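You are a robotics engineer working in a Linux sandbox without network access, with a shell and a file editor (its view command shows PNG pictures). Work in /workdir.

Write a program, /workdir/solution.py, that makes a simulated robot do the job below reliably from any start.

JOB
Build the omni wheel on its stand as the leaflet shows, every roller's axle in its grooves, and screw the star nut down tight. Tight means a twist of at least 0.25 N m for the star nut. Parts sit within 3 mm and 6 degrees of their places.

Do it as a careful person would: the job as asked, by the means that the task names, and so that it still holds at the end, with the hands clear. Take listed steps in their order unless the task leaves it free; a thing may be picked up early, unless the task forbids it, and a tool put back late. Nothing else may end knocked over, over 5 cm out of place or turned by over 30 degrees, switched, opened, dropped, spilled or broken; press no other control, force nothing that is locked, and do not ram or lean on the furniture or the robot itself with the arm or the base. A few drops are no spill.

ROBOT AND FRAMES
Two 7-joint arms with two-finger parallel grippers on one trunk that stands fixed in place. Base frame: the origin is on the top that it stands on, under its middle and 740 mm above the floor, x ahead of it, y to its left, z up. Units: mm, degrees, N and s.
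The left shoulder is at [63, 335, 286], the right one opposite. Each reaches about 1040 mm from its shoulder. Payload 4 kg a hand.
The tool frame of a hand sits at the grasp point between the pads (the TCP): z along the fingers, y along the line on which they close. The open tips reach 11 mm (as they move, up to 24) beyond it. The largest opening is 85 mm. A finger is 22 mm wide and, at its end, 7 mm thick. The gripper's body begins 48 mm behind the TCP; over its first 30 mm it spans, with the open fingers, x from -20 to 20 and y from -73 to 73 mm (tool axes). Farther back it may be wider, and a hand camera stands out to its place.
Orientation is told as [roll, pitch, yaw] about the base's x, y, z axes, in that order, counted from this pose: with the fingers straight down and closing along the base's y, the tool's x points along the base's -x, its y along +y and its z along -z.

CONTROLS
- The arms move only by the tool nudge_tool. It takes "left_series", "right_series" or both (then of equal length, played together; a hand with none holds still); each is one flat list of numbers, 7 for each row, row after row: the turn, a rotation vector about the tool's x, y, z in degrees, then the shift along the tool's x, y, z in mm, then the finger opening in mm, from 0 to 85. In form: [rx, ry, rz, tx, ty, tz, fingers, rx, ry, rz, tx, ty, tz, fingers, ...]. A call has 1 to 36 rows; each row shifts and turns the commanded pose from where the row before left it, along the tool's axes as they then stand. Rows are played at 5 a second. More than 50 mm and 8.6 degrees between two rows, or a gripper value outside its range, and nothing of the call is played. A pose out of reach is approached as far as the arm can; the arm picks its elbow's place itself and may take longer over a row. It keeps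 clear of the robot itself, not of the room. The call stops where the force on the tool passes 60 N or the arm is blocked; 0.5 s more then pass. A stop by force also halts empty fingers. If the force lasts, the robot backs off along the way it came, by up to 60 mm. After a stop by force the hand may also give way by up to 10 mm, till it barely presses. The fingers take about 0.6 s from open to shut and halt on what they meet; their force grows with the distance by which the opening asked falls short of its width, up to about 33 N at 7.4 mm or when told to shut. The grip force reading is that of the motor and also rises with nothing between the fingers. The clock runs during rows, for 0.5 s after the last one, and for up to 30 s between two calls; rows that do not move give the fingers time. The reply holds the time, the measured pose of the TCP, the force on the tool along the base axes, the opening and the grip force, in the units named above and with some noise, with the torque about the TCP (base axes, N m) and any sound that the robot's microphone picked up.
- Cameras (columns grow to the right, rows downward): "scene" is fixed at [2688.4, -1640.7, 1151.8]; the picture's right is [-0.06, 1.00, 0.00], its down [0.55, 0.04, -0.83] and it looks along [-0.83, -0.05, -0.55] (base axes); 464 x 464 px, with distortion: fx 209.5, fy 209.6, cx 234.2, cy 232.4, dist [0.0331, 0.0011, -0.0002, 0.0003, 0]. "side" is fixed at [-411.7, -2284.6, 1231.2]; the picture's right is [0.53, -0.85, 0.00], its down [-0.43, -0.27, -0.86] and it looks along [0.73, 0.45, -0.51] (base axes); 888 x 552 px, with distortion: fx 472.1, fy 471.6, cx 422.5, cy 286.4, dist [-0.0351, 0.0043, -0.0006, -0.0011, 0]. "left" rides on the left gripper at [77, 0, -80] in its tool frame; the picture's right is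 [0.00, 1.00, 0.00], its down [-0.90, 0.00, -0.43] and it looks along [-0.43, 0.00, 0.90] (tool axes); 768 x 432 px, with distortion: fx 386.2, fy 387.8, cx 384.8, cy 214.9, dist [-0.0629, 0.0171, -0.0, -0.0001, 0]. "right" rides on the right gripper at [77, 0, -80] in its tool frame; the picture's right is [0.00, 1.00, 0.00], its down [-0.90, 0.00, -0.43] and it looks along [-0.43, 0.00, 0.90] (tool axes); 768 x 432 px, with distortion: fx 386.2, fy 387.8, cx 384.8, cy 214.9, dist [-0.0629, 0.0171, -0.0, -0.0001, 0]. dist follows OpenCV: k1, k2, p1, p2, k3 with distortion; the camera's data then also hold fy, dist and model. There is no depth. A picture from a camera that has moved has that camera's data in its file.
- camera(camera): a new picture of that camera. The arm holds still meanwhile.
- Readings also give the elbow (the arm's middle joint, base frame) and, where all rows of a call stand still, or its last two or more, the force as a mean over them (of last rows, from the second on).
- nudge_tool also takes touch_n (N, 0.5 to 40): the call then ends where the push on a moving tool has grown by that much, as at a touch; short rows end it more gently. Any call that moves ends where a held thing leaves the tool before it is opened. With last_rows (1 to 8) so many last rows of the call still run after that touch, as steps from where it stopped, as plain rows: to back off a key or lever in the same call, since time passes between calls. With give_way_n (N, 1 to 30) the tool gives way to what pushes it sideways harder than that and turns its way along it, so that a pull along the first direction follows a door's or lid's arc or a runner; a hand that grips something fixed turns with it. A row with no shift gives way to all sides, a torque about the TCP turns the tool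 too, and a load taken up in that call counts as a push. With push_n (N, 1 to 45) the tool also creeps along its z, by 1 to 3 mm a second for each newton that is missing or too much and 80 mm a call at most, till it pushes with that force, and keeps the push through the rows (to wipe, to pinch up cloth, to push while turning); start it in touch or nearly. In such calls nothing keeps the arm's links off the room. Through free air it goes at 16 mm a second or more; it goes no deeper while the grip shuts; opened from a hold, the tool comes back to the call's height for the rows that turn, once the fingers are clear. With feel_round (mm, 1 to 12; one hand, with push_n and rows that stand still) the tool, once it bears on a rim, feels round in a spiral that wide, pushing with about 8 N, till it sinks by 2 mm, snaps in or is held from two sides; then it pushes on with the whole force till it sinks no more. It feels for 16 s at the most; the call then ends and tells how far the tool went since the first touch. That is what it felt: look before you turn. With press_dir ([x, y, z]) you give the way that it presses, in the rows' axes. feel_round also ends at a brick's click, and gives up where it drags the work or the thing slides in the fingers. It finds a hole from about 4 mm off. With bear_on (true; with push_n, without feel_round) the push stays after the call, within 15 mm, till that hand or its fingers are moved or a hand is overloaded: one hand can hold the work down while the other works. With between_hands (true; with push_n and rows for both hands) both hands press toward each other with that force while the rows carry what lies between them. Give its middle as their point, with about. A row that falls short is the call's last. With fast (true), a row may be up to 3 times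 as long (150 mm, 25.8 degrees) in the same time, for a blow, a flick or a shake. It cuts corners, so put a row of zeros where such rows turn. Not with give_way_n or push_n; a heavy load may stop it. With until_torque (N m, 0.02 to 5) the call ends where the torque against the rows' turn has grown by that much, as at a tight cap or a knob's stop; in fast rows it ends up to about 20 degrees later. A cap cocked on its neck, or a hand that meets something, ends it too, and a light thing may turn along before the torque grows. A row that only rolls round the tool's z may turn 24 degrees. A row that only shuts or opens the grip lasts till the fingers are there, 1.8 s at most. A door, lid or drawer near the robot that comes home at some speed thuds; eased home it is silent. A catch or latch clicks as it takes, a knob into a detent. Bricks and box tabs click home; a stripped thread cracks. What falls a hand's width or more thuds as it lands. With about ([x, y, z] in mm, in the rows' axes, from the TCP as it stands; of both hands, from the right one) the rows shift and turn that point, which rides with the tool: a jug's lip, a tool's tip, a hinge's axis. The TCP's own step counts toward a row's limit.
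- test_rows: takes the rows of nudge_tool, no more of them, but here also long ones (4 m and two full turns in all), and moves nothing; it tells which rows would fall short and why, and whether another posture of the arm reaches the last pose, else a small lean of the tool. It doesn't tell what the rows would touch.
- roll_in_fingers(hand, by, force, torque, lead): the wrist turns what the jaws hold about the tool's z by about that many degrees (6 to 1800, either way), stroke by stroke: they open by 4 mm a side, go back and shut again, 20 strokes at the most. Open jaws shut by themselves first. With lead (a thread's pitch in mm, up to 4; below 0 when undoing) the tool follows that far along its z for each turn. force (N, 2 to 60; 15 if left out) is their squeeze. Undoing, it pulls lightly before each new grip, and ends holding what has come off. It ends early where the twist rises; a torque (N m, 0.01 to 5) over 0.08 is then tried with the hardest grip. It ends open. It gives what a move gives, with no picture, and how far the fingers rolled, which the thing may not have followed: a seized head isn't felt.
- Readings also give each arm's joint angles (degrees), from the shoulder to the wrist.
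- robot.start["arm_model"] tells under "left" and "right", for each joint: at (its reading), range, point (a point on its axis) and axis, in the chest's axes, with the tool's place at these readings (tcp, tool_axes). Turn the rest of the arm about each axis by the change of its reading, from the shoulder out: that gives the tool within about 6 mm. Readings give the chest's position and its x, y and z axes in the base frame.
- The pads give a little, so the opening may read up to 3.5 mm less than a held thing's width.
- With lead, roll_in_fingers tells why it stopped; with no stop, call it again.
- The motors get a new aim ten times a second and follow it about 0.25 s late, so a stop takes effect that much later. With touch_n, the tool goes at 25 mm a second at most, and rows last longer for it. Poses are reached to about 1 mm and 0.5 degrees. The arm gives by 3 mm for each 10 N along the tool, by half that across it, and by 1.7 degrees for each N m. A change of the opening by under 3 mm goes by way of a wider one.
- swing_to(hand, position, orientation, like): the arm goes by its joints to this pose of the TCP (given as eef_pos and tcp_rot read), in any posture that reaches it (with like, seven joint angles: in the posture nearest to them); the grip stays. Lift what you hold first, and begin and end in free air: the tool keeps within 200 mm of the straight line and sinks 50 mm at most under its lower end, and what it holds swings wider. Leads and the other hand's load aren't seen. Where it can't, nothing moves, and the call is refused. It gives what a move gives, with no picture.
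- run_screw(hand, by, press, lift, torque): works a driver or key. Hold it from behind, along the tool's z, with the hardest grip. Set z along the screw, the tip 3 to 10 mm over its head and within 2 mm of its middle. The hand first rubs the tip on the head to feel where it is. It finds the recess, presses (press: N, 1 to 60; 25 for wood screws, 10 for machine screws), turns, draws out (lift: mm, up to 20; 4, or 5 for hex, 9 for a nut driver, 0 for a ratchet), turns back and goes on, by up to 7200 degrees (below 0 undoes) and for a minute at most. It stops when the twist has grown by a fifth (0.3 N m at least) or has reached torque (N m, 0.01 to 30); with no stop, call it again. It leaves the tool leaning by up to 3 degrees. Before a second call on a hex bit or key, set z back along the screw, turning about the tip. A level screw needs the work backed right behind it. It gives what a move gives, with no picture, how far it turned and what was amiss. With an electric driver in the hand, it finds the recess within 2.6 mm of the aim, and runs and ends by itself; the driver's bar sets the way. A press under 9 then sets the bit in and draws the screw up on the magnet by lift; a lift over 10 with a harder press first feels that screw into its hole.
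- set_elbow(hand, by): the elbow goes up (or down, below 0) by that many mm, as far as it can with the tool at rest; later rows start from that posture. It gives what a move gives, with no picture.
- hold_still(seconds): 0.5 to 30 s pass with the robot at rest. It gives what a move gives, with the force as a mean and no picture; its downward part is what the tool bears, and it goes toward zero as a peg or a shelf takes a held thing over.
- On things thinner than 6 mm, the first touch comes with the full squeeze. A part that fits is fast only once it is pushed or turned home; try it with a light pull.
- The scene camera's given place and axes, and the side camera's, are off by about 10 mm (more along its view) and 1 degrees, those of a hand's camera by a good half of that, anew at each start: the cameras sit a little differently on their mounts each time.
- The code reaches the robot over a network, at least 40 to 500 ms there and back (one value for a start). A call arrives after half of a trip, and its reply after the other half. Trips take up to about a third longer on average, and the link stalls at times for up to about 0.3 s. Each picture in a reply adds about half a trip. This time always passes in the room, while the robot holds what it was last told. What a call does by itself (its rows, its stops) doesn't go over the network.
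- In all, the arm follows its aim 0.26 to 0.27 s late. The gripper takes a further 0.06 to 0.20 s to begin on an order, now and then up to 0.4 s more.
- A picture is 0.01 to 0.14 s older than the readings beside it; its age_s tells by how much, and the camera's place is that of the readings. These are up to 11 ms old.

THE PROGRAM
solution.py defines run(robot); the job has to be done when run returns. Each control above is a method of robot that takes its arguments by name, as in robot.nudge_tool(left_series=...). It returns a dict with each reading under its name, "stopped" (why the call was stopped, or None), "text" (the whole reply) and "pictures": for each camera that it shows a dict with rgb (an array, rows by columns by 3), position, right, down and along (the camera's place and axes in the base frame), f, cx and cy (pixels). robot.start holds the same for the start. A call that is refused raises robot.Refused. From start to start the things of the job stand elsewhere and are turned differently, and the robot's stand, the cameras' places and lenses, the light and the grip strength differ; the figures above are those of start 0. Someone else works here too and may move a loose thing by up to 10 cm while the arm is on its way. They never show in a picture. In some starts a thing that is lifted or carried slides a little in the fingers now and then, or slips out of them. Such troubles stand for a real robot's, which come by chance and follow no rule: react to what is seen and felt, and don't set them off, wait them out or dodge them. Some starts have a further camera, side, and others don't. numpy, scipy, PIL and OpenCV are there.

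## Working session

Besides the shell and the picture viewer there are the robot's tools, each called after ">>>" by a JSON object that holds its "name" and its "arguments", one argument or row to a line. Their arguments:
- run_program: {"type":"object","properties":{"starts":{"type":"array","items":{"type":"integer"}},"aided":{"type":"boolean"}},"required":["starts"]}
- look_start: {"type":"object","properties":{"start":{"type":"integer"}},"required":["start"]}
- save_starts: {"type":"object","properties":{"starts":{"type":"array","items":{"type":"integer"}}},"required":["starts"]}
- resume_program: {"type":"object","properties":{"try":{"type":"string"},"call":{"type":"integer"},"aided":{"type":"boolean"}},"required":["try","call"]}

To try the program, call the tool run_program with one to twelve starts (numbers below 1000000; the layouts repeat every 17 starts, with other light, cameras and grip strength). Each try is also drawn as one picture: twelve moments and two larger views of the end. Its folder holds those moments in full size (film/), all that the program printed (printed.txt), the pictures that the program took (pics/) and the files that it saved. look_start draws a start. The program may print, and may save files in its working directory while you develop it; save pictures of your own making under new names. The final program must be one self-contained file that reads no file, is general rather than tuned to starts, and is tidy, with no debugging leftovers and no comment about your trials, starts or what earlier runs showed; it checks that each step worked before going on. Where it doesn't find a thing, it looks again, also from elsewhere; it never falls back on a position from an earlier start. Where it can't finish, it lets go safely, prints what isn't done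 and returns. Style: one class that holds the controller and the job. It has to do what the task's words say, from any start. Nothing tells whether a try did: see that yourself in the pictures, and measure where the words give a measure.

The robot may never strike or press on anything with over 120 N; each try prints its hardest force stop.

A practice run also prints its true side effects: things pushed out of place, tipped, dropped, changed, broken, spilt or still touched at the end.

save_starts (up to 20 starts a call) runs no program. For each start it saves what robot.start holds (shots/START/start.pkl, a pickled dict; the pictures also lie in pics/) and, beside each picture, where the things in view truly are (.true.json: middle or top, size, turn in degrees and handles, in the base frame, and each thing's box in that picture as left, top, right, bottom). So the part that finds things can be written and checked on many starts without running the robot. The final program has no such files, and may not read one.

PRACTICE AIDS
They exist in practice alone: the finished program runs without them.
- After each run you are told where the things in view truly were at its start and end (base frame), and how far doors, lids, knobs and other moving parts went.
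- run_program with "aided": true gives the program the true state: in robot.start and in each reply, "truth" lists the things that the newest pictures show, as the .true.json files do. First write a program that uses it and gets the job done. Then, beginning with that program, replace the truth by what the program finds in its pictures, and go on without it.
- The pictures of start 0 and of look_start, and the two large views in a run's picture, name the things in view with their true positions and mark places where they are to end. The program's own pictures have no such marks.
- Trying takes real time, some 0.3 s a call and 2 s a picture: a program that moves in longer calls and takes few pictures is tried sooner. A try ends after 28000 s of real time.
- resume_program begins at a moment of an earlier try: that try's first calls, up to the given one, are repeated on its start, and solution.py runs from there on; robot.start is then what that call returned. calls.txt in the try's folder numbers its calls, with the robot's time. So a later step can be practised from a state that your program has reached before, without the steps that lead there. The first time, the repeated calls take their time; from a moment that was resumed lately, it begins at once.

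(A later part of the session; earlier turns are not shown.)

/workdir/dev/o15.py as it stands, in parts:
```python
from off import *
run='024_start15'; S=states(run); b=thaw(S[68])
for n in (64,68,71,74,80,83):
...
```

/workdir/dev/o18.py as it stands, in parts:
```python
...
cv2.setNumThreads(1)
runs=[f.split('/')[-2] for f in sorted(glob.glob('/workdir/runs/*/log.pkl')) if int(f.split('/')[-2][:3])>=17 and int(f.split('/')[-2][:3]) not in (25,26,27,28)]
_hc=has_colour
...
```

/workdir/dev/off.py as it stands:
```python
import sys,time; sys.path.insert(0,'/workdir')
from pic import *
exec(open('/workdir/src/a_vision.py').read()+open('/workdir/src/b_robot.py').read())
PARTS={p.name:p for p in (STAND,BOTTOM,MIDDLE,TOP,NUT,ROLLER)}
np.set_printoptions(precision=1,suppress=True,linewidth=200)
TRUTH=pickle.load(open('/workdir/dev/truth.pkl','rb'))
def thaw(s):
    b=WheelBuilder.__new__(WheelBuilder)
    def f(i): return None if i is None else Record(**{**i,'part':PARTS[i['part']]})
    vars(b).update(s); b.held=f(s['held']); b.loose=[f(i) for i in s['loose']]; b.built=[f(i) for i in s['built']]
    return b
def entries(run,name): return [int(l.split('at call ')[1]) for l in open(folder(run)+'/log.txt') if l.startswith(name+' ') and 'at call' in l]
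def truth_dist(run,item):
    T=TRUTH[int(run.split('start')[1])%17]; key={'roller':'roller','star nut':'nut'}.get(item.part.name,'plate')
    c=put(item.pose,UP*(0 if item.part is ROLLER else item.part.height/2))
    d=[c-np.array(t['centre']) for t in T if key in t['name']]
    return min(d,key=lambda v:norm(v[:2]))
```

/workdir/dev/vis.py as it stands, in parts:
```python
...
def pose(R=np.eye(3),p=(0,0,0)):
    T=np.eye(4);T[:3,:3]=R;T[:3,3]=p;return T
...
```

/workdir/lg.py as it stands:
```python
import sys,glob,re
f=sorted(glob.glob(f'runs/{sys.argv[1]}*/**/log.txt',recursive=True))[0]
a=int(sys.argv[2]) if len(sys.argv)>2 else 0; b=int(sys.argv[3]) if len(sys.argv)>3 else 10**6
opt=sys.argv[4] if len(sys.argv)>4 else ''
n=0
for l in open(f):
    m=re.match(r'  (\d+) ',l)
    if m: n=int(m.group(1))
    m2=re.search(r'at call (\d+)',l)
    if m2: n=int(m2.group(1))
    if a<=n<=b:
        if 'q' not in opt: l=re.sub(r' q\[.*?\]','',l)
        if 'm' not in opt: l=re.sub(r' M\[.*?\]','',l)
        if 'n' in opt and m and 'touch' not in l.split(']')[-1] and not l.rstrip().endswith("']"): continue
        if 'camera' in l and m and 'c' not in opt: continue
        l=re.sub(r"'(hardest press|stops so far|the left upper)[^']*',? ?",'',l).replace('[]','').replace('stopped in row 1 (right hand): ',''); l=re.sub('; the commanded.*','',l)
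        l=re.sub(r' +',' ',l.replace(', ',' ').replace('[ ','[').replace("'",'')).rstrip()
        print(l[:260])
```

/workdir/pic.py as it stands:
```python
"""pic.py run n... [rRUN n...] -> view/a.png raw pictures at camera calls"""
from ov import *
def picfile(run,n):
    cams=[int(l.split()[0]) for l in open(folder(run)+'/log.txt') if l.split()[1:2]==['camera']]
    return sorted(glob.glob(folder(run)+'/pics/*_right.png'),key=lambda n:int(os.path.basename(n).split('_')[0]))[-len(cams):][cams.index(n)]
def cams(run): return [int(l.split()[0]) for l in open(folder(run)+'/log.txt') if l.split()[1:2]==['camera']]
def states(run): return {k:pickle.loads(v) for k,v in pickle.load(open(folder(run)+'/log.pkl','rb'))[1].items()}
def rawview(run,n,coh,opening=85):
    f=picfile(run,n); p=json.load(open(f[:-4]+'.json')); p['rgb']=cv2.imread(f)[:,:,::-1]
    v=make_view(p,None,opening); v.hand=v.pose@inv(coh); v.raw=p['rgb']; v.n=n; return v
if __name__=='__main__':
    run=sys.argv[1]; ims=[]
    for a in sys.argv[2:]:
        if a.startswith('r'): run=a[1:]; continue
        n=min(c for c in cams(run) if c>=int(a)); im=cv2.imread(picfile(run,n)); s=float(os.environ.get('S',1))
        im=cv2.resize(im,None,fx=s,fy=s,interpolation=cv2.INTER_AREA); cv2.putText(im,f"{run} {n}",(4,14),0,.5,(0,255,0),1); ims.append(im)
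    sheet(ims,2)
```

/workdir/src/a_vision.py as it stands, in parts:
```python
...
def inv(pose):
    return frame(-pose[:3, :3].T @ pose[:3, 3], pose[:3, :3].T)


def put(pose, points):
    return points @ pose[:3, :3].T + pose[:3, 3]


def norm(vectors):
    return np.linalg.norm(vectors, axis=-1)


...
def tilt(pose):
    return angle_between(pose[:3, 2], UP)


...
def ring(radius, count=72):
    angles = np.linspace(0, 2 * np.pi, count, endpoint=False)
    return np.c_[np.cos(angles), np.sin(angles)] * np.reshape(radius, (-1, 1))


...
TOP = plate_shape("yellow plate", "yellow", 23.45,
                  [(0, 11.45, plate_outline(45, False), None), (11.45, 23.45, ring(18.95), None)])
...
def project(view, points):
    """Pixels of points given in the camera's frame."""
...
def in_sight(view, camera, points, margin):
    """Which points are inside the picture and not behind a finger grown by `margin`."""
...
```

```bash
cd /workdir; python3 lg.py 029_start80 358 394 | cut -c1-170; echo ...; python3 lg.py 029_start80 463 620 | grep -E "^(grasp|fetch|lay_|surv|set_d)|^ fit roller|nudge3 .* w[0-9.]+ *$" | awk '/^grasp \[/{g=1} {print}' | grep -vE "w(70|76|0)\.[0-9]" | cut -c1-130 | head -70
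```

```text
 fit roller [420.9 -281.2 26.1] h151.9 t0.0 d[-1.5 2.9 0.1][-0. -0. 1.9] s0.88
 fit roller [519.3 -297.9 26.1] h11.2 t0.0 d[-2.7 0.4 0.1][0. 0. 5.2] s0.59
 fit roller [299.3 -74.5 24.7] h15.5 t0.0 d[-0.2 -1.5 -1.3][-0. -0. -2.5] s0.88
 fit roller [212.6 -246.9 26.6] h102.3 t0.1 d[0. -0.6 0.6][-0.1 0. 0.3] s0.88
 fit roller [200.6 -188.1 27.1] h103.0 t0.0 d[-0.2 -0.5 1.1][-0. 0. 1.] s0.87
 fit roller [225.1 -305.2 27.9] h101.9 t0.0 d[0.6 -1.3 1.9][-0. 0. -0.1] s0.98
 fit roller [445.7 -273.8 26.2] h167.7 t0.0 d[-0.7 -3.6 0.2][-0. -0. 5.7] s0.78
 fit roller [431.6 -323.4 25.9] h84.7 t0.0 d[0.6 2.4 -0.1][-0. -0. -5.3] s0.64
 fit roller [442.5 -253. 25.9] h159.3 t0.0 d[-1.7 0.5 -0.1][-0. -0. -2.7] s0.59
fetch [roller ] at call 358
 359 swing0 t738.6 [405.5 -44.8 225.0] [0.2 0.0 -164.4] F[0.2 0.2 0.1] w85.3
 360 nudge6 t740.4 [404.6 -44.6 120.1] [-0.2 -0.1 -164.4] F[0.2 0.1 0.0] w76.4
 362 nudge6 t742.2 [299.5 -75.7 120.5] [-0.2 -0.1 -164.4] F[-0.3 -0.7 0.2] w76.4
 fit roller [299.4 -73.8 25.6] h15.6 t0.1 d[0.2 0.7 0.9][-0.1 0. 0. ] s0.88
grasp [roller ] at call 363
 364 nudge2 {touch_n: 6} t746.4 [299.6 -73.9 38.5] [0.3 0.2 -164.7] F[-0.3 -0.9 0.0] w76.4
 365 nudge2 t747.4 [299.8 -73.4 37.3] [0.4 0.1 -164.8] F[1.1 -2.7 0.0] w76.8
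 366 nudge3 t753.4 [299.7 -73.1 37.5] [0.0 -0.1 -164.9] F[-2.0 -1.1 -0.7] w68.8
 367 nudge3 t754.8 [299.7 -73.2 37.4] [0.0 -0.1 -164.4] F[0.4 -0.4 1.0] w76.4
 368 nudge5 t756.4 [298.5 -72.4 122.3] [0.4 0.1 -164.4] F[0.5 1.3 0.2] w76.4
grasp -> False
 369 nudge3 t757.9 [299.9 -71.7 224.4] [0.3 0.2 -164.3] F[0.4 0.7 -0.3] w76.4
 370 swing0 t767.1 [193.9 -102.8 225.3] [-0.1 -0.2 15.6] F[-0.2 -0.2 0.2] w76.4
 371 nudge6 t768.9 [191.6 -103.5 120.8] [0.0 0.2 15.6] F[0.1 0.5 -0.7] w76.4
 373 nudge6 t770.8 [300.4 -74.2 122.5] [-0.1 0.0 15.6] F[0.0 0.4 0.2] w76.4
 fit roller [297.8 -69.9 25.9] h14.6 t0.0 d[-0.5 4.2 0.3][0.1 0. -1. ] s0.84
grasp [roller ] at call 374
 375 nudge2 {touch_n: 6} t775.0 [297.1 -70.1 38.8] [-0.1 0.0 14.6] F[-0.3 0.5 -0.2] w76.4
 376 nudge2 t776.0 [297.3 -69.8 37.7] [-0.1 0.0 14.6] F[0.1 0.5 -0.6] w76.4
 377 nudge3 t782.0 [297.5 -71.5 37.8] [-0.4 0.1 14.4] F[0.8 -3.3 1.3] w68.8
 378 nudge3 t783.4 [297.2 -69.3 37.6] [-0.4 0.1 14.4] F[-0.3 -0.5 -0.3] w76.2
 379 nudge5 t784.9 [297.4 -70.8 121.9] [0.2 -0.2 14.8] F[0.2 0.1 -0.1] w76.2
grasp -> False
 380 nudge3 t786.4 [297.8 -70.7 226.6] [0.3 -0.3 14.8] F[0.2 0.3 -0.1] w76.2
 381 swing0 t802.1 [211.4 -234.2 225.1] [0.1 29.8 103.3] F[-0.2 -1.1 -0.3] w76.2
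 382 nudge5 t803.6 [211.1 -235.2 165.0] [0.1 30.3 102.8] F[-0.3 0.9 0.0] w76.2
 384 nudge6 t805.5 [190.5 -141.4 109.8] [-0.2 29.9 102.7] F[-0.1 0.6 0.2] w76.2
 fit roller [200.4 -183.9 28.5] h103.3 t0.0 d[4.2 -0.8 1.4][0. 0. 0.4] s0.82
grasp [roller ] at call 385
 386 nudge2 {touch_n: 6} t809.8 [197.8 -176.8 38.8] [-0.1 30.0 103.2] F[0.8 0.9 -0.3] w76.1
 387 nudge2 t810.7 [199.2 -177.8 39.0] [-0.1 29.9 103.2] F[-0.6 0.4 0.2] w76.4
 388 nudge2 t811.7 [199.1 -177.7 39.0] [-0.1 29.9 103.2] F[0.4 0.5 0.8] w76.4
 389 nudge2 t812.7 [199.1 -177.7 39.0] [-0.1 29.9 103.2] F[-0.1 -0.2 0.3] w76.4
 390 nudge2 t813.8 [199.2 -178.6 38.0] [-0.1 29.9 103.7] F[1.2 -0.7 -0.2] w75.8
 391 nudge3 t815.4 [198.5 -179.0 38.2] [0.0 30.0 103.7] F[-3.1 -0.3 -0.1] w62.2
 392 nudge1 {touch_n: 15} t816.3 [199.3 -178.0 48.7] [0.0 29.9 103.7] F[0.4 -0.2 -0.5] w62.2
 393 nudge3 t817.5 [199.3 -178.2 48.4] [0.0 30.0 103.7] F[0.1 0.3 -0.7] w62.2
 394 nudge6 t819.3 [189.9 -137.2 135.9] [0.0 30.0 103.7] F[0.3 -0.4 -0.2] w62.2
...
fetch [roller ] at call 463
 fit roller [296.4 -61.1 25.2] h14.9 t0.2 d[0.1 3.3 -1. ][-0. 0. 0.7] s0.89
grasp [roller ] at call 469
 472 nudge3 t986.5 [297.3 -62.8 36.4] [0.6 0.1 -165.2] F[0.8 -2.6 0.5] w68.3
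grasp -> False
 fit roller [295.8 -59.2 25.7] h14.1 t0.2 d[-0.1 2. 0.5][0.1 0. -0.8] s0.85
grasp [roller ] at call 480
 483 nudge3 t1015.0 [295.8 -61.3 37.8] [-0.5 -0.1 14.1] F[0.9 -2.5 1.3] w68.5
grasp -> False
 fit roller [216.1 -234.7 28.8] h105.7 t0.1 d[11.1 -6. 2.2][-0. 0. 3.4] s0.73
grasp [roller ] at call 491
 494 nudge3 t1045.3 [214.2 -227.8 37.9] [-0.2 40.1 105.5] F[-2.6 0.2 -1.0] w61.9
 496 nudge3 t1047.5 [214.9 -228.0 47.0] [-0.2 40.1 105.6] F[0.3 -0.1 -1.0] w61.9
 fit roller [201.1 -182.7 117. ] h-74.4 t40.2 d[0.8 -0.1 -0.6][-0.2 -0. 0. ] s0.88
grasp -> True
lay_roller [white plate 225] at call 498
 499 nudge3 t1050.6 [199.5 -176.1 224.8] [-0.3 40.0 105.6] F[-0.4 -0.2 -0.3] w61.9
 fit roller [513.1 -321.4 146.1] h-53.0 t0.1 d[-0.1 -0.1 -0.1][-0.1 -0. 0.3] s0.90
fetch [roller ] at call 512
 fit roller [295.2 -57.2 24.8] h15.0 t0.4 d[-0.1 2.1 -0.8][-0.2 0. 0.9] s0.87
grasp [roller ] at call 518
 521 nudge3 t1090.5 [294.8 -56.3 37.7] [0.3 0.0 -164.9] F[-0.9 -1.1 4.9] w68.1
grasp -> False
 fit roller [293.7 -52.9 25.8] h15.4 t0.3 d[-0.4 4.5 1. ][0.1 0. 0.5] s0.85
grasp [roller ] at call 529
 532 nudge3 t1118.9 [293.4 -53.5 36.8] [-0.4 0.1 15.5] F[-1.6 -2.6 0.4] w68.5
grasp -> False
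 fit roller [292.4 -49.8 25.5] h15.8 t0.3 d[-0.4 3.3 -0.3][0. -0. 0.4] s0.83
grasp [roller ] at call 540
 544 nudge3 t1140.5 [296.7 -50.4 36.3] [-0.5 20.1 15.9] F[1.6 -3.5 3.2] w68.4
grasp -> False
 fit roller [292.1 -48. 25.5] h16.8 t0.2 d[0.2 1.8 0. ][0. -0. 0.9] s0.85
grasp [roller ] at call 552
 555 nudge3 t1170.3 [292.2 -48.6 36.6] [0.5 -0.2 -163.2] F[0.2 -3.2 0.5] w68.4
 556 nudge3 t1171.7 [292.1 -48.0 36.3] [0.5 -0.2 -163.2] F[-0.2 0.2 0.3] w75.8
grasp -> False
 558 nudge3 t1174.6 [290.2 -48.4 225.2] [0.3 0.2 -163.2] F[-0.2 -0.1 -0.2] w75.8
 fit roller [290.3 -45.7 25.5] h16.2 t0.2 d[-1. 2.8 0. ][0. 0. -0.6] s0.85
grasp [roller ] at call 563
 567 nudge3 t1199.7 [291.6 -47.7 37.4] [-0.2 0.2 16.2] F[0.8 -3.9 0.8] w68.4
grasp -> False
 fit roller [289.8 -44.3 25.9] h17.1 t0.2 d[-0.1 1.5 0.4][0. 0. 0.9] s0.83
grasp [roller ] at call 575
 578 nudge3 t1220.5 [294.4 -44.7 36.5] [-0.6 20.1 17.2] F[1.6 -2.8 0.3] w68.3
 579 nudge3 t1221.9 [293.4 -42.9 35.7] [-0.4 20.0 17.0] F[-0.9 0.5 -0.5] w75.8
grasp -> False
 581 nudge3 t1224.9 [320.9 -36.0 225.4] [-0.1 19.9 17.1] F[-0.2 -0.2 0.9] w75.6
 fit roller [289.3 -42.6 25.6] h17.3 t0.2 d[-0. 1.8 -0.3][0. -0. 0.2] s0.90
grasp [roller ] at call 586
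 589 nudge3 t1241.0 [296.8 -42.1 35.0] [-0.3 40.0 17.4] F[1.2 -1.8 0.6] w68.3
 590 nudge3 t1242.6 [295.4 -40.2 34.5] [0.1 39.9 17.4] F[-0.9 -0.3 0.0] w75.9
grasp -> False
 592 nudge3 t1245.7 [348.2 -24.3 225.1] [-0.3 40.2 17.1] F[0.2 0.5 1.3] w48.9
 fit roller [288. -41.2 25.1] h17.7 t0.2 d[-0.8 1.7 -0.5][0. 0. 0.4] s0.90
grasp [roller ] at call 597
 600 nudge3 t1270.2 [288.3 -41.3 40.9] [-0.2 0.4 108.1] F[0.4 -0.3 0.9] w31.3
 602 nudge3 t1272.4 [287.7 -41.7 50.5] [-0.1 0.3 108.1] F[0.0 0.1 -0.3] w31.3
grasp -> True
lay_aside at call 603
set_down at call 603
 608 nudge3 t1292.4 [672.5 -290.2 41.3] [0.1 0.1 -127.9] F[-0.5 -0.2 0.8] w48.3
survey [] at call 609
 fit roller [672. -290.5 26.3] h140.6 t0.0 d[-0.3 0.3 0.3][0. 0. 2.6] s0.95
 fit roller [453.1 -222.2 26.2] h84.5 t0.0 d[-1.8 -3.3 0.2][0. 0. 0.5] s0.55
 fit roller [450.5 -246.4 26.1] h109.5 t0.0 d[-0.5 2.8 0.1][-0. -0. 1.5] s1.00
 fit roller [533.8 -289.2 26. ] h80.1 t0.0 d[-2. 1.5 0. ][-0. -0. 14.1] s0.59
 fit roller [672.2 -291.7 23.7] h141.0 t0.0 d[-0.1 -1.7 -2.3][0. 0. 3.] s1.00
 fit roller [668. -269.8 25.9] h117.4 t0.0 d[0.3 2.2 -0.1][-0. 0. -2.6] s0.58
 fit roller [531.5 -211.9 26. ] h60.3 t0.0 d[-0.1 0.5 -0. ][-0. 0. 0.3] s0.55
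 fit roller [444.2 -277.8 26.3] h168.7 t0.0 d[-0.2 -0.2 0.3][-0. -0. 0.7] s0.72
```

```bash
cd /workdir; python3 lg.py 029_start69 255 470 | grep -E "^(grasp|fetch|lay_|surv|set_d)|^ fit roller|nudge3 .* w[0-9.]+ *$|touch" | grep -vE "w(70|76|75|0)\.[0-9]|s0.[56]" | cut -c1-130 | head -70; python3 pic.py 029_start69 283 400 r029_start80 362 574
```

```text
 fit roller [357.7 -214.1 24.8] h122.7 t0.0 d[0.3 -3.3 -1.2][-0. -0. 2.7] s0.95
 fit roller [358. -214.2 25.9] h123.0 t0.0 d[-0. 2.3 -0.1][-0. -0. 3.] s0.95
 fit roller [205.9 -182.3 28.2] h88.3 t0.1 d[-0.3 -1.9 2.2][-0.1 0. -1.7] s0.94
 fit roller [202.2 -242.3 28. ] h84.0 t0.1 d[-0. -2.2 2. ][-0.1 -0. 0. ] s0.96
 fit roller [198.8 -301.8 28.9] h87.1 t0.0 d[0.2 -1.8 2.9][-0. -0. -2.9] s0.92
fetch [roller ] at call 255
 fit roller [572.2 -66.6 26.1] h21.0 t0.0 d[0. 0. 0.][0. 0. 0.] s0.00
 fit roller [572.2 -66.6 26.1] h21.0 t15.6 d[0. 0. 0.][0. 0. 0.] s0.00
 fit roller [572.2 -66.6 26.1] h21.0 t15.6 d[0. 0. 0.][0. 0. 0.] s0.00
 fit roller [357.9 -214.5 26. ] h122.6 t0.0 d[-0.2 0.2 0.1][0. -0. -0.3] s0.85
grasp [roller ] at call 266
grasp -> False
 fit roller [206. -183. 29.1] h87.1 t0.1 d[-0.7 -0.1 1. ][-0. 0. -1.1] s0.71
grasp [roller ] at call 275
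 278 nudge3 t641.1 [206.3 -178.6 40.0] [0.0 20.0 87.2] F[2.5 -2.4 0.5] w61.9
 279 nudge1 {touch_n: 15} t642.2 [204.9 -179.0 49.8] [0.0 19.8 87.3] F[1.0 0.5 -0.2] w61.9
 280 nudge3 t643.5 [204.9 -179.2 49.8] [0.1 19.9 87.3] F[0.6 0.0 -1.1] w61.9
 fit roller [206.4 -156.3 132.9] h-93.7 t20.0 d[0.7 -0.1 -0.1][-0.1 0. -0.9] s0.90
grasp -> True
lay_roller [white plate 45] at call 282
 fit roller [534.3 -52.9 144.7] h61.6 t0.3 d[-0.1 0. -0.1][0.2 0. -0. ] s0.92
 289 nudge1 {touch_n: 5} t663.6 [533.5 -52.8 115.1] [-0.1 -0.1 -117.5] F[0.1 0.2 -1.2] w61.9
touch_roller [] at call 292
fetch [roller ] at call 295
 fit roller [356.9 -214. 26.2] h122.9 t0.0 d[0.9 0.5 0.2][0. -0. 0.3] s0.92
grasp [roller ] at call 301
grasp -> False
 fit roller [357.3 -214.4 26.4] h122.8 t0.0 d[-0.6 -0. 0.2][0. 0. -0.1] s0.91
grasp [roller ] at call 310
grasp -> False
 fit roller [201.3 -242.7 28.9] h86.5 t0.1 d[-0.5 0.8 0.9][-0. -0. 2.5] s0.80
grasp [roller ] at call 319
 322 nudge3 t731.9 [201.6 -236.3 38.6] [-0.1 29.8 86.7] F[0.9 -0.7 0.4] w62.1
 323 nudge1 {touch_n: 15} t733.0 [201.6 -236.1 49.4] [-0.1 29.8 86.6] F[-0.4 0.5 0.0] w62.1
 324 nudge3 t734.3 [201.7 -236.2 49.2] [-0.1 29.8 86.6] F[0.6 1.0 -0.5] w62.1
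 fit roller [203.6 -201.6 127.4] h-93.3 t29.8 d[1. -0.1 0.1][-0.1 0. -0. ] s0.90
grasp -> True
lay_roller [white plate 135] at call 326
 327 nudge3 t737.9 [203.2 -194.6 225.7] [-0.1 29.8 86.6] F[0.0 0.0 0.5] w62.1
 fit roller [472.2 -71.1 147.1] h151.9 t0.3 d[-0.2 0. -0.1][0.1 0. 0. ] s0.90
 333 nudge1 {touch_n: 5} t759.0 [474.0 -70.7 115.5] [-0.1 0.0 -28.5] F[-0.1 1.1 -0.1] w62.1
touch_roller [] at call 336
fetch [roller ] at call 339
 fit roller [357.2 -214. 25.7] h122.9 t0.0 d[0.4 -0.2 -0.7][-0. -0. 0.1] s0.87
grasp [roller ] at call 345
grasp -> False
 fit roller [357.2 -214.3 26.4] h122.8 t0.0 d[-0.3 0.1 0.6][0. 0. -0.1] s0.92
grasp [roller ] at call 354
grasp -> False
 fit roller [357.3 -214.6 26.4] h122.9 t0.1 d[-0.3 0.1 0.1][0. 0. 0.] s0.89
grasp [roller ] at call 363
grasp -> False
 fit roller [198. -302.4 28.4] h87.2 t0.1 d[-0.6 0.8 -0.5][-0. -0. 0.1] s0.84
grasp [roller ] at call 372
 375 nudge3 t844.3 [198.8 -294.3 36.7] [-0.2 44.7 86.9] F[-0.1 0.6 -0.6] w62.2
 376 nudge1 {touch_n: 15} t845.5 [199.7 -294.0 46.1] [-0.2 44.6 86.9] F[-0.8 0.9 -0.1] w62.2
 377 nudge3 t846.8 [199.6 -294.5 46.0] [-0.2 44.7 86.9] F[-1.1 -0.6 -0.6] w62.2
 fit roller [201.2 -241.6 111.8] h-93.2 t44.6 d[1.5 -0.1 0.2][-0.2 0. -0.1] s0.90
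grasp -> True
lay_roller [white plate 225] at call 379
 380 nudge3 t850.5 [200.8 -233.6 224.8] [-0.2 44.7 86.9] F[0.0 1.0 -1.0] w62.2
 fit roller [490.5 -134.5 146.8] h-118.2 t0.3 d[-0. -0. -0.1][-0. 0. 0.1] s0.83
 387 nudge1 {touch_n: 5} t861.7 [491.2 -133.1 116.9] [-0.4 -0.5 61.7] F[-0.1 0.8 -0.2] w62.2
touch_roller [] at call 390
fetch [roller ] at call 393
 fit roller [357.8 -213.9 25.7] h123.0 t0.1 d[0.4 -0.8 -0.7][0. -0. 0.2] s0.92
grasp [roller ] at call 399
grasp -> False
 fit roller [358.1 -214.4 26.5] h123.1 t0.1 d[-0.6 0.1 0.8][-0. 0. 0.] s0.91
grasp [roller ] at call 408
```

View /workdir/view/a.png

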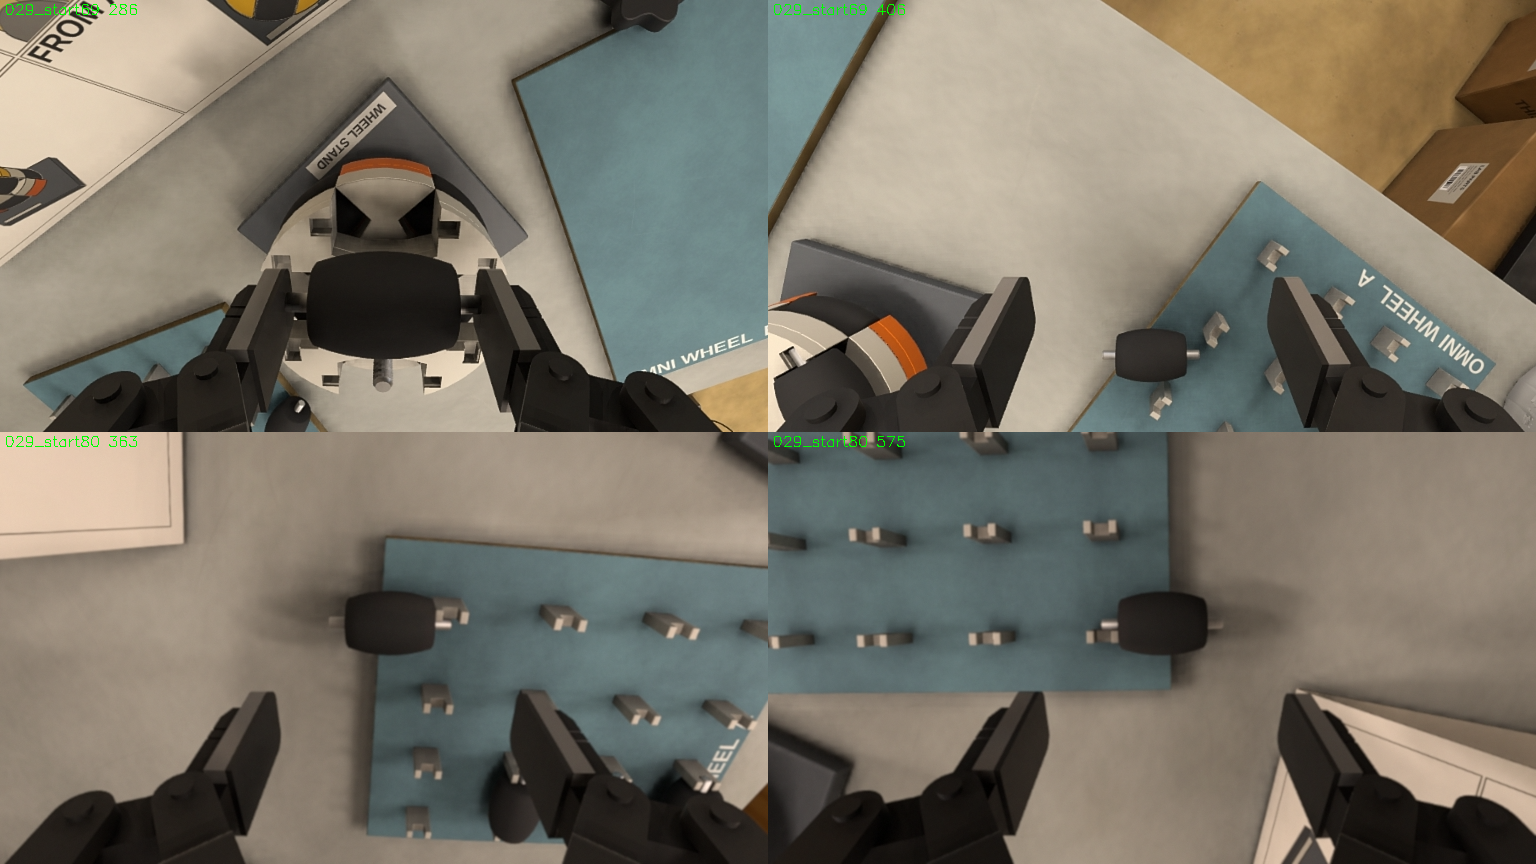

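```bash
cd /workdir/dev && cat > o20.py <<'EOF'
from off import *
for run in ('029_start83','024_start5','024_start14','024_start15'):
    S=states(run); c0=entries(run,'survey')[0]; c1=entries(run,'fetch')[0]; b=thaw(S[c1])
    V=[rawview(run,n,b.camera_on_hand) for n in cams(run) if c0<n<=c1]
    for i in b.loose:
        if i.part.colour!='black':
            o=[]
            for v in V:
                cam=v.pose@b.mount; p=put(i.pose,np.c_[ring(18,12),np.full(12,i.part.level)]); p=p[in_sight(v,cam,p,1)]
                if len(p): c,r=np.round(project(v,put(inv(cam),p))).astype(int).T; o.append((v.n,len(p),np.median((v.image[r,c]+1)/b.bench,axis=0).round(2).tolist()))
            print(run,i.part.name,i.pose[:3,3],round(tilt(i.pose)),round(i.worth,2),str(o).replace('0000','')[:200] if 0 else [(a,b_,np.array(c).round(2).astype(float).round(2).tolist()) for a,b_,c in o])
EOF
python3 o20.py; cd ..; python3 pic.py 029_start83 29 32 35 r024_start5 36
```

```text
029_start83 yellow plate [ 691.3 -300.5   29. ] 179 0.75 [(32, 12, [1.05, 0.7, 0.39]), (35, 12, [1.02, 0.54, 0.26])]
029_start83 white plate [ 694.7 -122.5   10.5] 0 0.9 [(32, 12, [1.05, 1.17, 1.16]), (35, 12, [1.05, 1.05, 1.03])]
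029_start83 yellow plate [ 884.6 -135.6    9.4] 0 0.89 [(35, 12, [1.01, 0.84, 0.32])]
029_start83 orange plate [ 692.  -301.    10.7] 1 0.85 [(32, 12, [1.05, 0.7, 0.39]), (35, 12, [1.02, 0.55, 0.26])]
024_start5 orange plate [ 689.3 -332.5    9.1] 0 0.99 [(30, 12, [1.24, 0.72, 0.39]), (33, 12, [1.22, 0.74, 0.42]), (36, 12, [1.24, 0.75, 0.4])]
024_start5 white plate [ 704.1 -123.7   10. ] 0 0.91 [(30, 12, [1.24, 1.24, 1.33]), (33, 12, [1.2, 1.22, 1.23]), (36, 12, [1.24, 1.24, 1.27])]
024_start5 yellow plate [ 883.2 -153.8    7.7] 0 0.95 [(30, 3, [1.05, 0.83, 0.25]), (36, 12, [1.18, 1.0, 0.42])]
024_start5 yellow plate [ 688.9 -333.    16. ] 1 0.51 [(30, 12, [1.24, 0.72, 0.39]), (33, 12, [1.22, 0.74, 0.42]), (36, 12, [1.24, 0.75, 0.41])]
024_start14 white plate [ 689.4 -113.6    9.2] 1 0.83 [(30, 12, [1.15, 1.23, 1.27]), (33, 12, [1.14, 1.21, 1.25]), (36, 12, [1.15, 1.22, 1.26])]
024_start14 orange plate [ 715.6 -263.3   10.7] 0 0.95 [(30, 12, [1.15, 0.74, 0.45]), (33, 12, [1.12, 0.75, 0.48]), (36, 12, [1.11, 0.64, 0.32])]
024_start14 yellow plate [863.8 -46.    7.7] 0 0.95 [(30, 2, [0.93, 0.74, 0.22]), (36, 12, [1.09, 0.93, 0.35])]
024_start15 orange plate [ 691.6 -300.5    9.9] 0 1.0 [(33, 12, [1.15, 0.7, 0.41]), (36, 12, [1.09, 0.61, 0.32])]
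024_start15 yellow plate [ 690.9 -299.4   16.2] 3 0.62 [(33, 12, [1.15, 0.71, 0.41]), (36, 12, [1.08, 0.6, 0.32])]
024_start15 white plate [ 693.8 -121.8   10.2] 0 0.89 [(30, 8, [1.13, 1.12, 1.11]), (33, 12, [1.15, 1.18, 1.21]), (36, 12, [1.17, 1.21, 1.23])]
024_start15 yellow plate [ 884.  -134.8    8.9] 0 0.93 [(36, 12, [1.12, 0.94, 0.39])]
```

View /workdir/view/a.png

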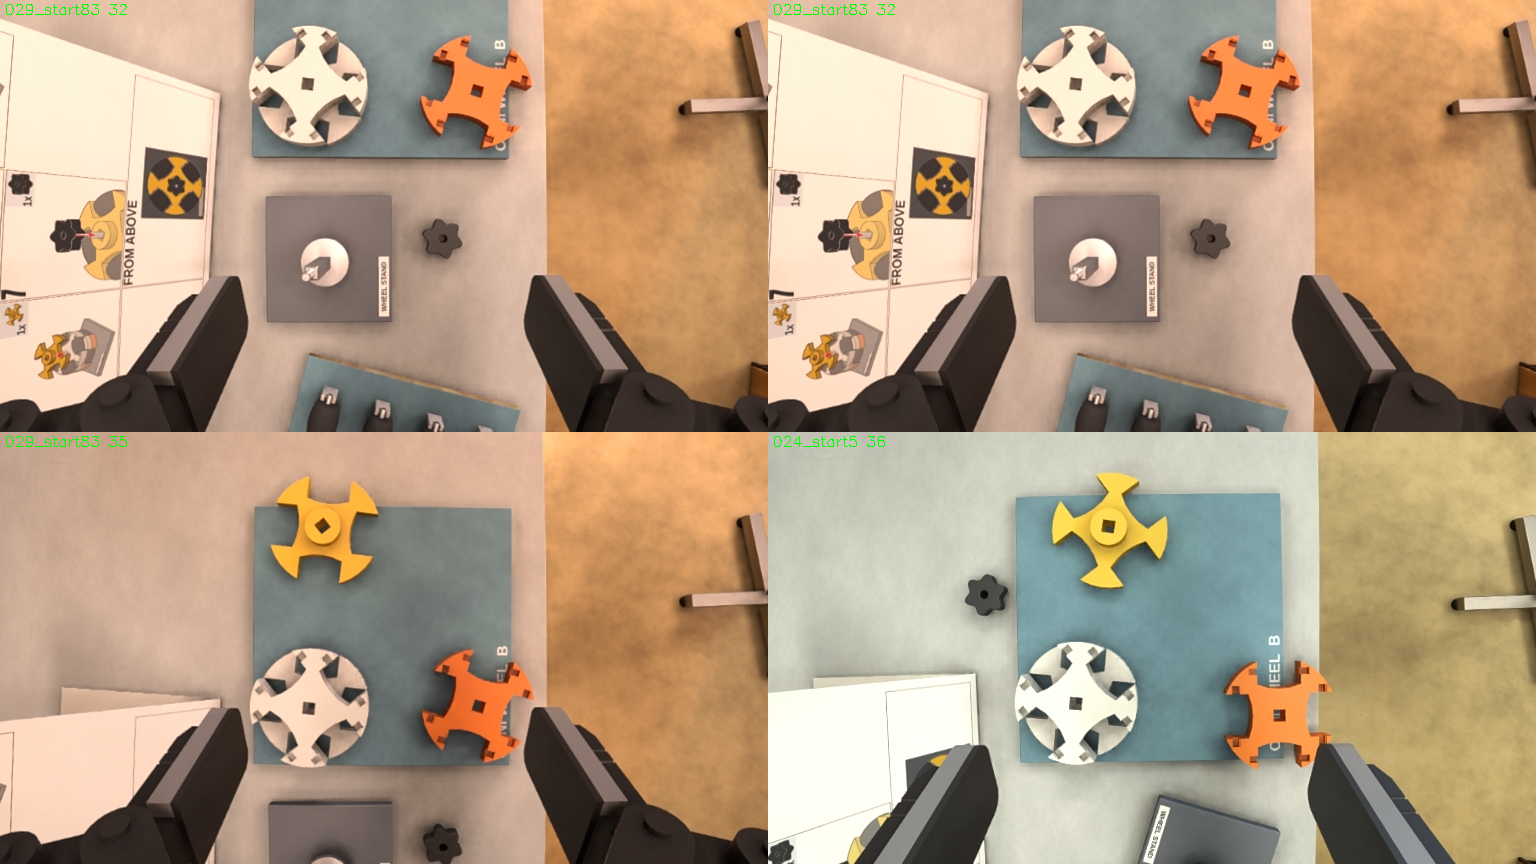

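```bash
cd /workdir/dev && cat > o21.py <<'EOF'
from off import *
import glob,os
runs=[f.split('/')[-2] for f in sorted(glob.glob('/workdir/runs/*/log.pkl')) if int(f.split('/')[-2][:3])>=17]
D={}
for run in runs:
    try: S=states(run); c1=entries(run,'fetch')[0]; s=S[c1]
    except Exception: continue
    T=TRUTH[int(run.split('start')[1])%17]; pl=[np.array(t['centre']) for t in T if 'plate' in t['name']]
    V=[rawview(run,n,s['camera_on_hand']) for n in cams(run) if n<=c1]
    for i in s['loose']:
        if i['part'] not in PARTS or i['part']=='stand': continue
        part=PARTS[i['part']]
        if part is TOP and norm(i['pose'][:2,3]-pl[2][:2])>15: continue
        for v in V:
            cam=v.pose@s['mount']; p=put(i['pose'],np.c_[ring(.65*part.core,12),np.full(12,part.level)]); p=p[in_sight(v,cam,p,3)]
            if len(p)==12 and cam[2,3]>380:
                c,r=np.round(project(v,put(inv(cam),p))).astype(int).T; D.setdefault(part.name,[]).append([*np.median((v.image[r,c]+1)/s['bench'],axis=0),*s['bench']])
for k,a in D.items():
    a=np.array(a); r,g,b=a.T[:3]; q=lambda x:np.percentile(x,[0,2,50,98,100]).round(2).tolist()
    print(k,len(a),'hue',q((g-b)/(r-b+1e-6)) if 'or' in k or 'yel' in k else '','r/b',q(r/b),'r/g',q(r/g),'most',q(a[:,:3].max(1)),'least',q(a[:,:3].min(1)))
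print('bench',np.percentile(a[:,3:],[0,50,100],axis=0).tolist())
EOF
python3 o21.py
```

```text
orange plate 196 hue [-0.07, 0.34, 0.37, 0.72, 1.14] r/b [0.67, 0.86, 3.63, 5.27, 6.71] r/g [0.76, 0.94, 1.84, 1.96, 2.08] most [0.66, 0.8, 1.25, 1.46, 1.51] least [0.14, 0.22, 0.36, 0.79, 1.05]
white plate 209 hue  r/b [0.78, 0.9, 1.04, 1.05, 1.05] r/g [0.86, 0.93, 1.02, 1.03, 1.03] most [1.05, 1.12, 1.3, 1.47, 1.54] least [1.0, 1.05, 1.24, 1.41, 1.48]
star nut 134 hue  r/b [0.85, 0.9, 0.99, 1.22, 1.38] r/g [0.96, 0.99, 1.01, 1.05, 1.43] most [0.21, 0.23, 0.39, 0.5, 0.55] least [0.21, 0.22, 0.38, 0.45, 0.46]
yellow plate 72 hue [0.71, 0.71, 0.74, 0.79, 0.8] r/b [2.78, 2.8, 3.62, 5.05, 5.14] r/g [1.15, 1.16, 1.24, 1.28, 1.29] most [1.0, 1.01, 1.26, 1.48, 1.5] least [0.2, 0.21, 0.35, 0.43, 0.44]
roller 425 hue  r/b [0.73, 0.93, 0.99, 1.03, 1.08] r/g [0.82, 0.99, 1.02, 1.05, 1.06] most [0.2, 0.22, 0.29, 0.7, 0.89] least [0.2, 0.22, 0.28, 0.69, 0.89]
bench [[137.2672882080078, 131.80291748046875, 122.45603942871094], [168.99632263183594, 160.09385681152344, 141.58087158203125], [243.48834228515625, 209.75650024414062, 185.39878845214844]]
```

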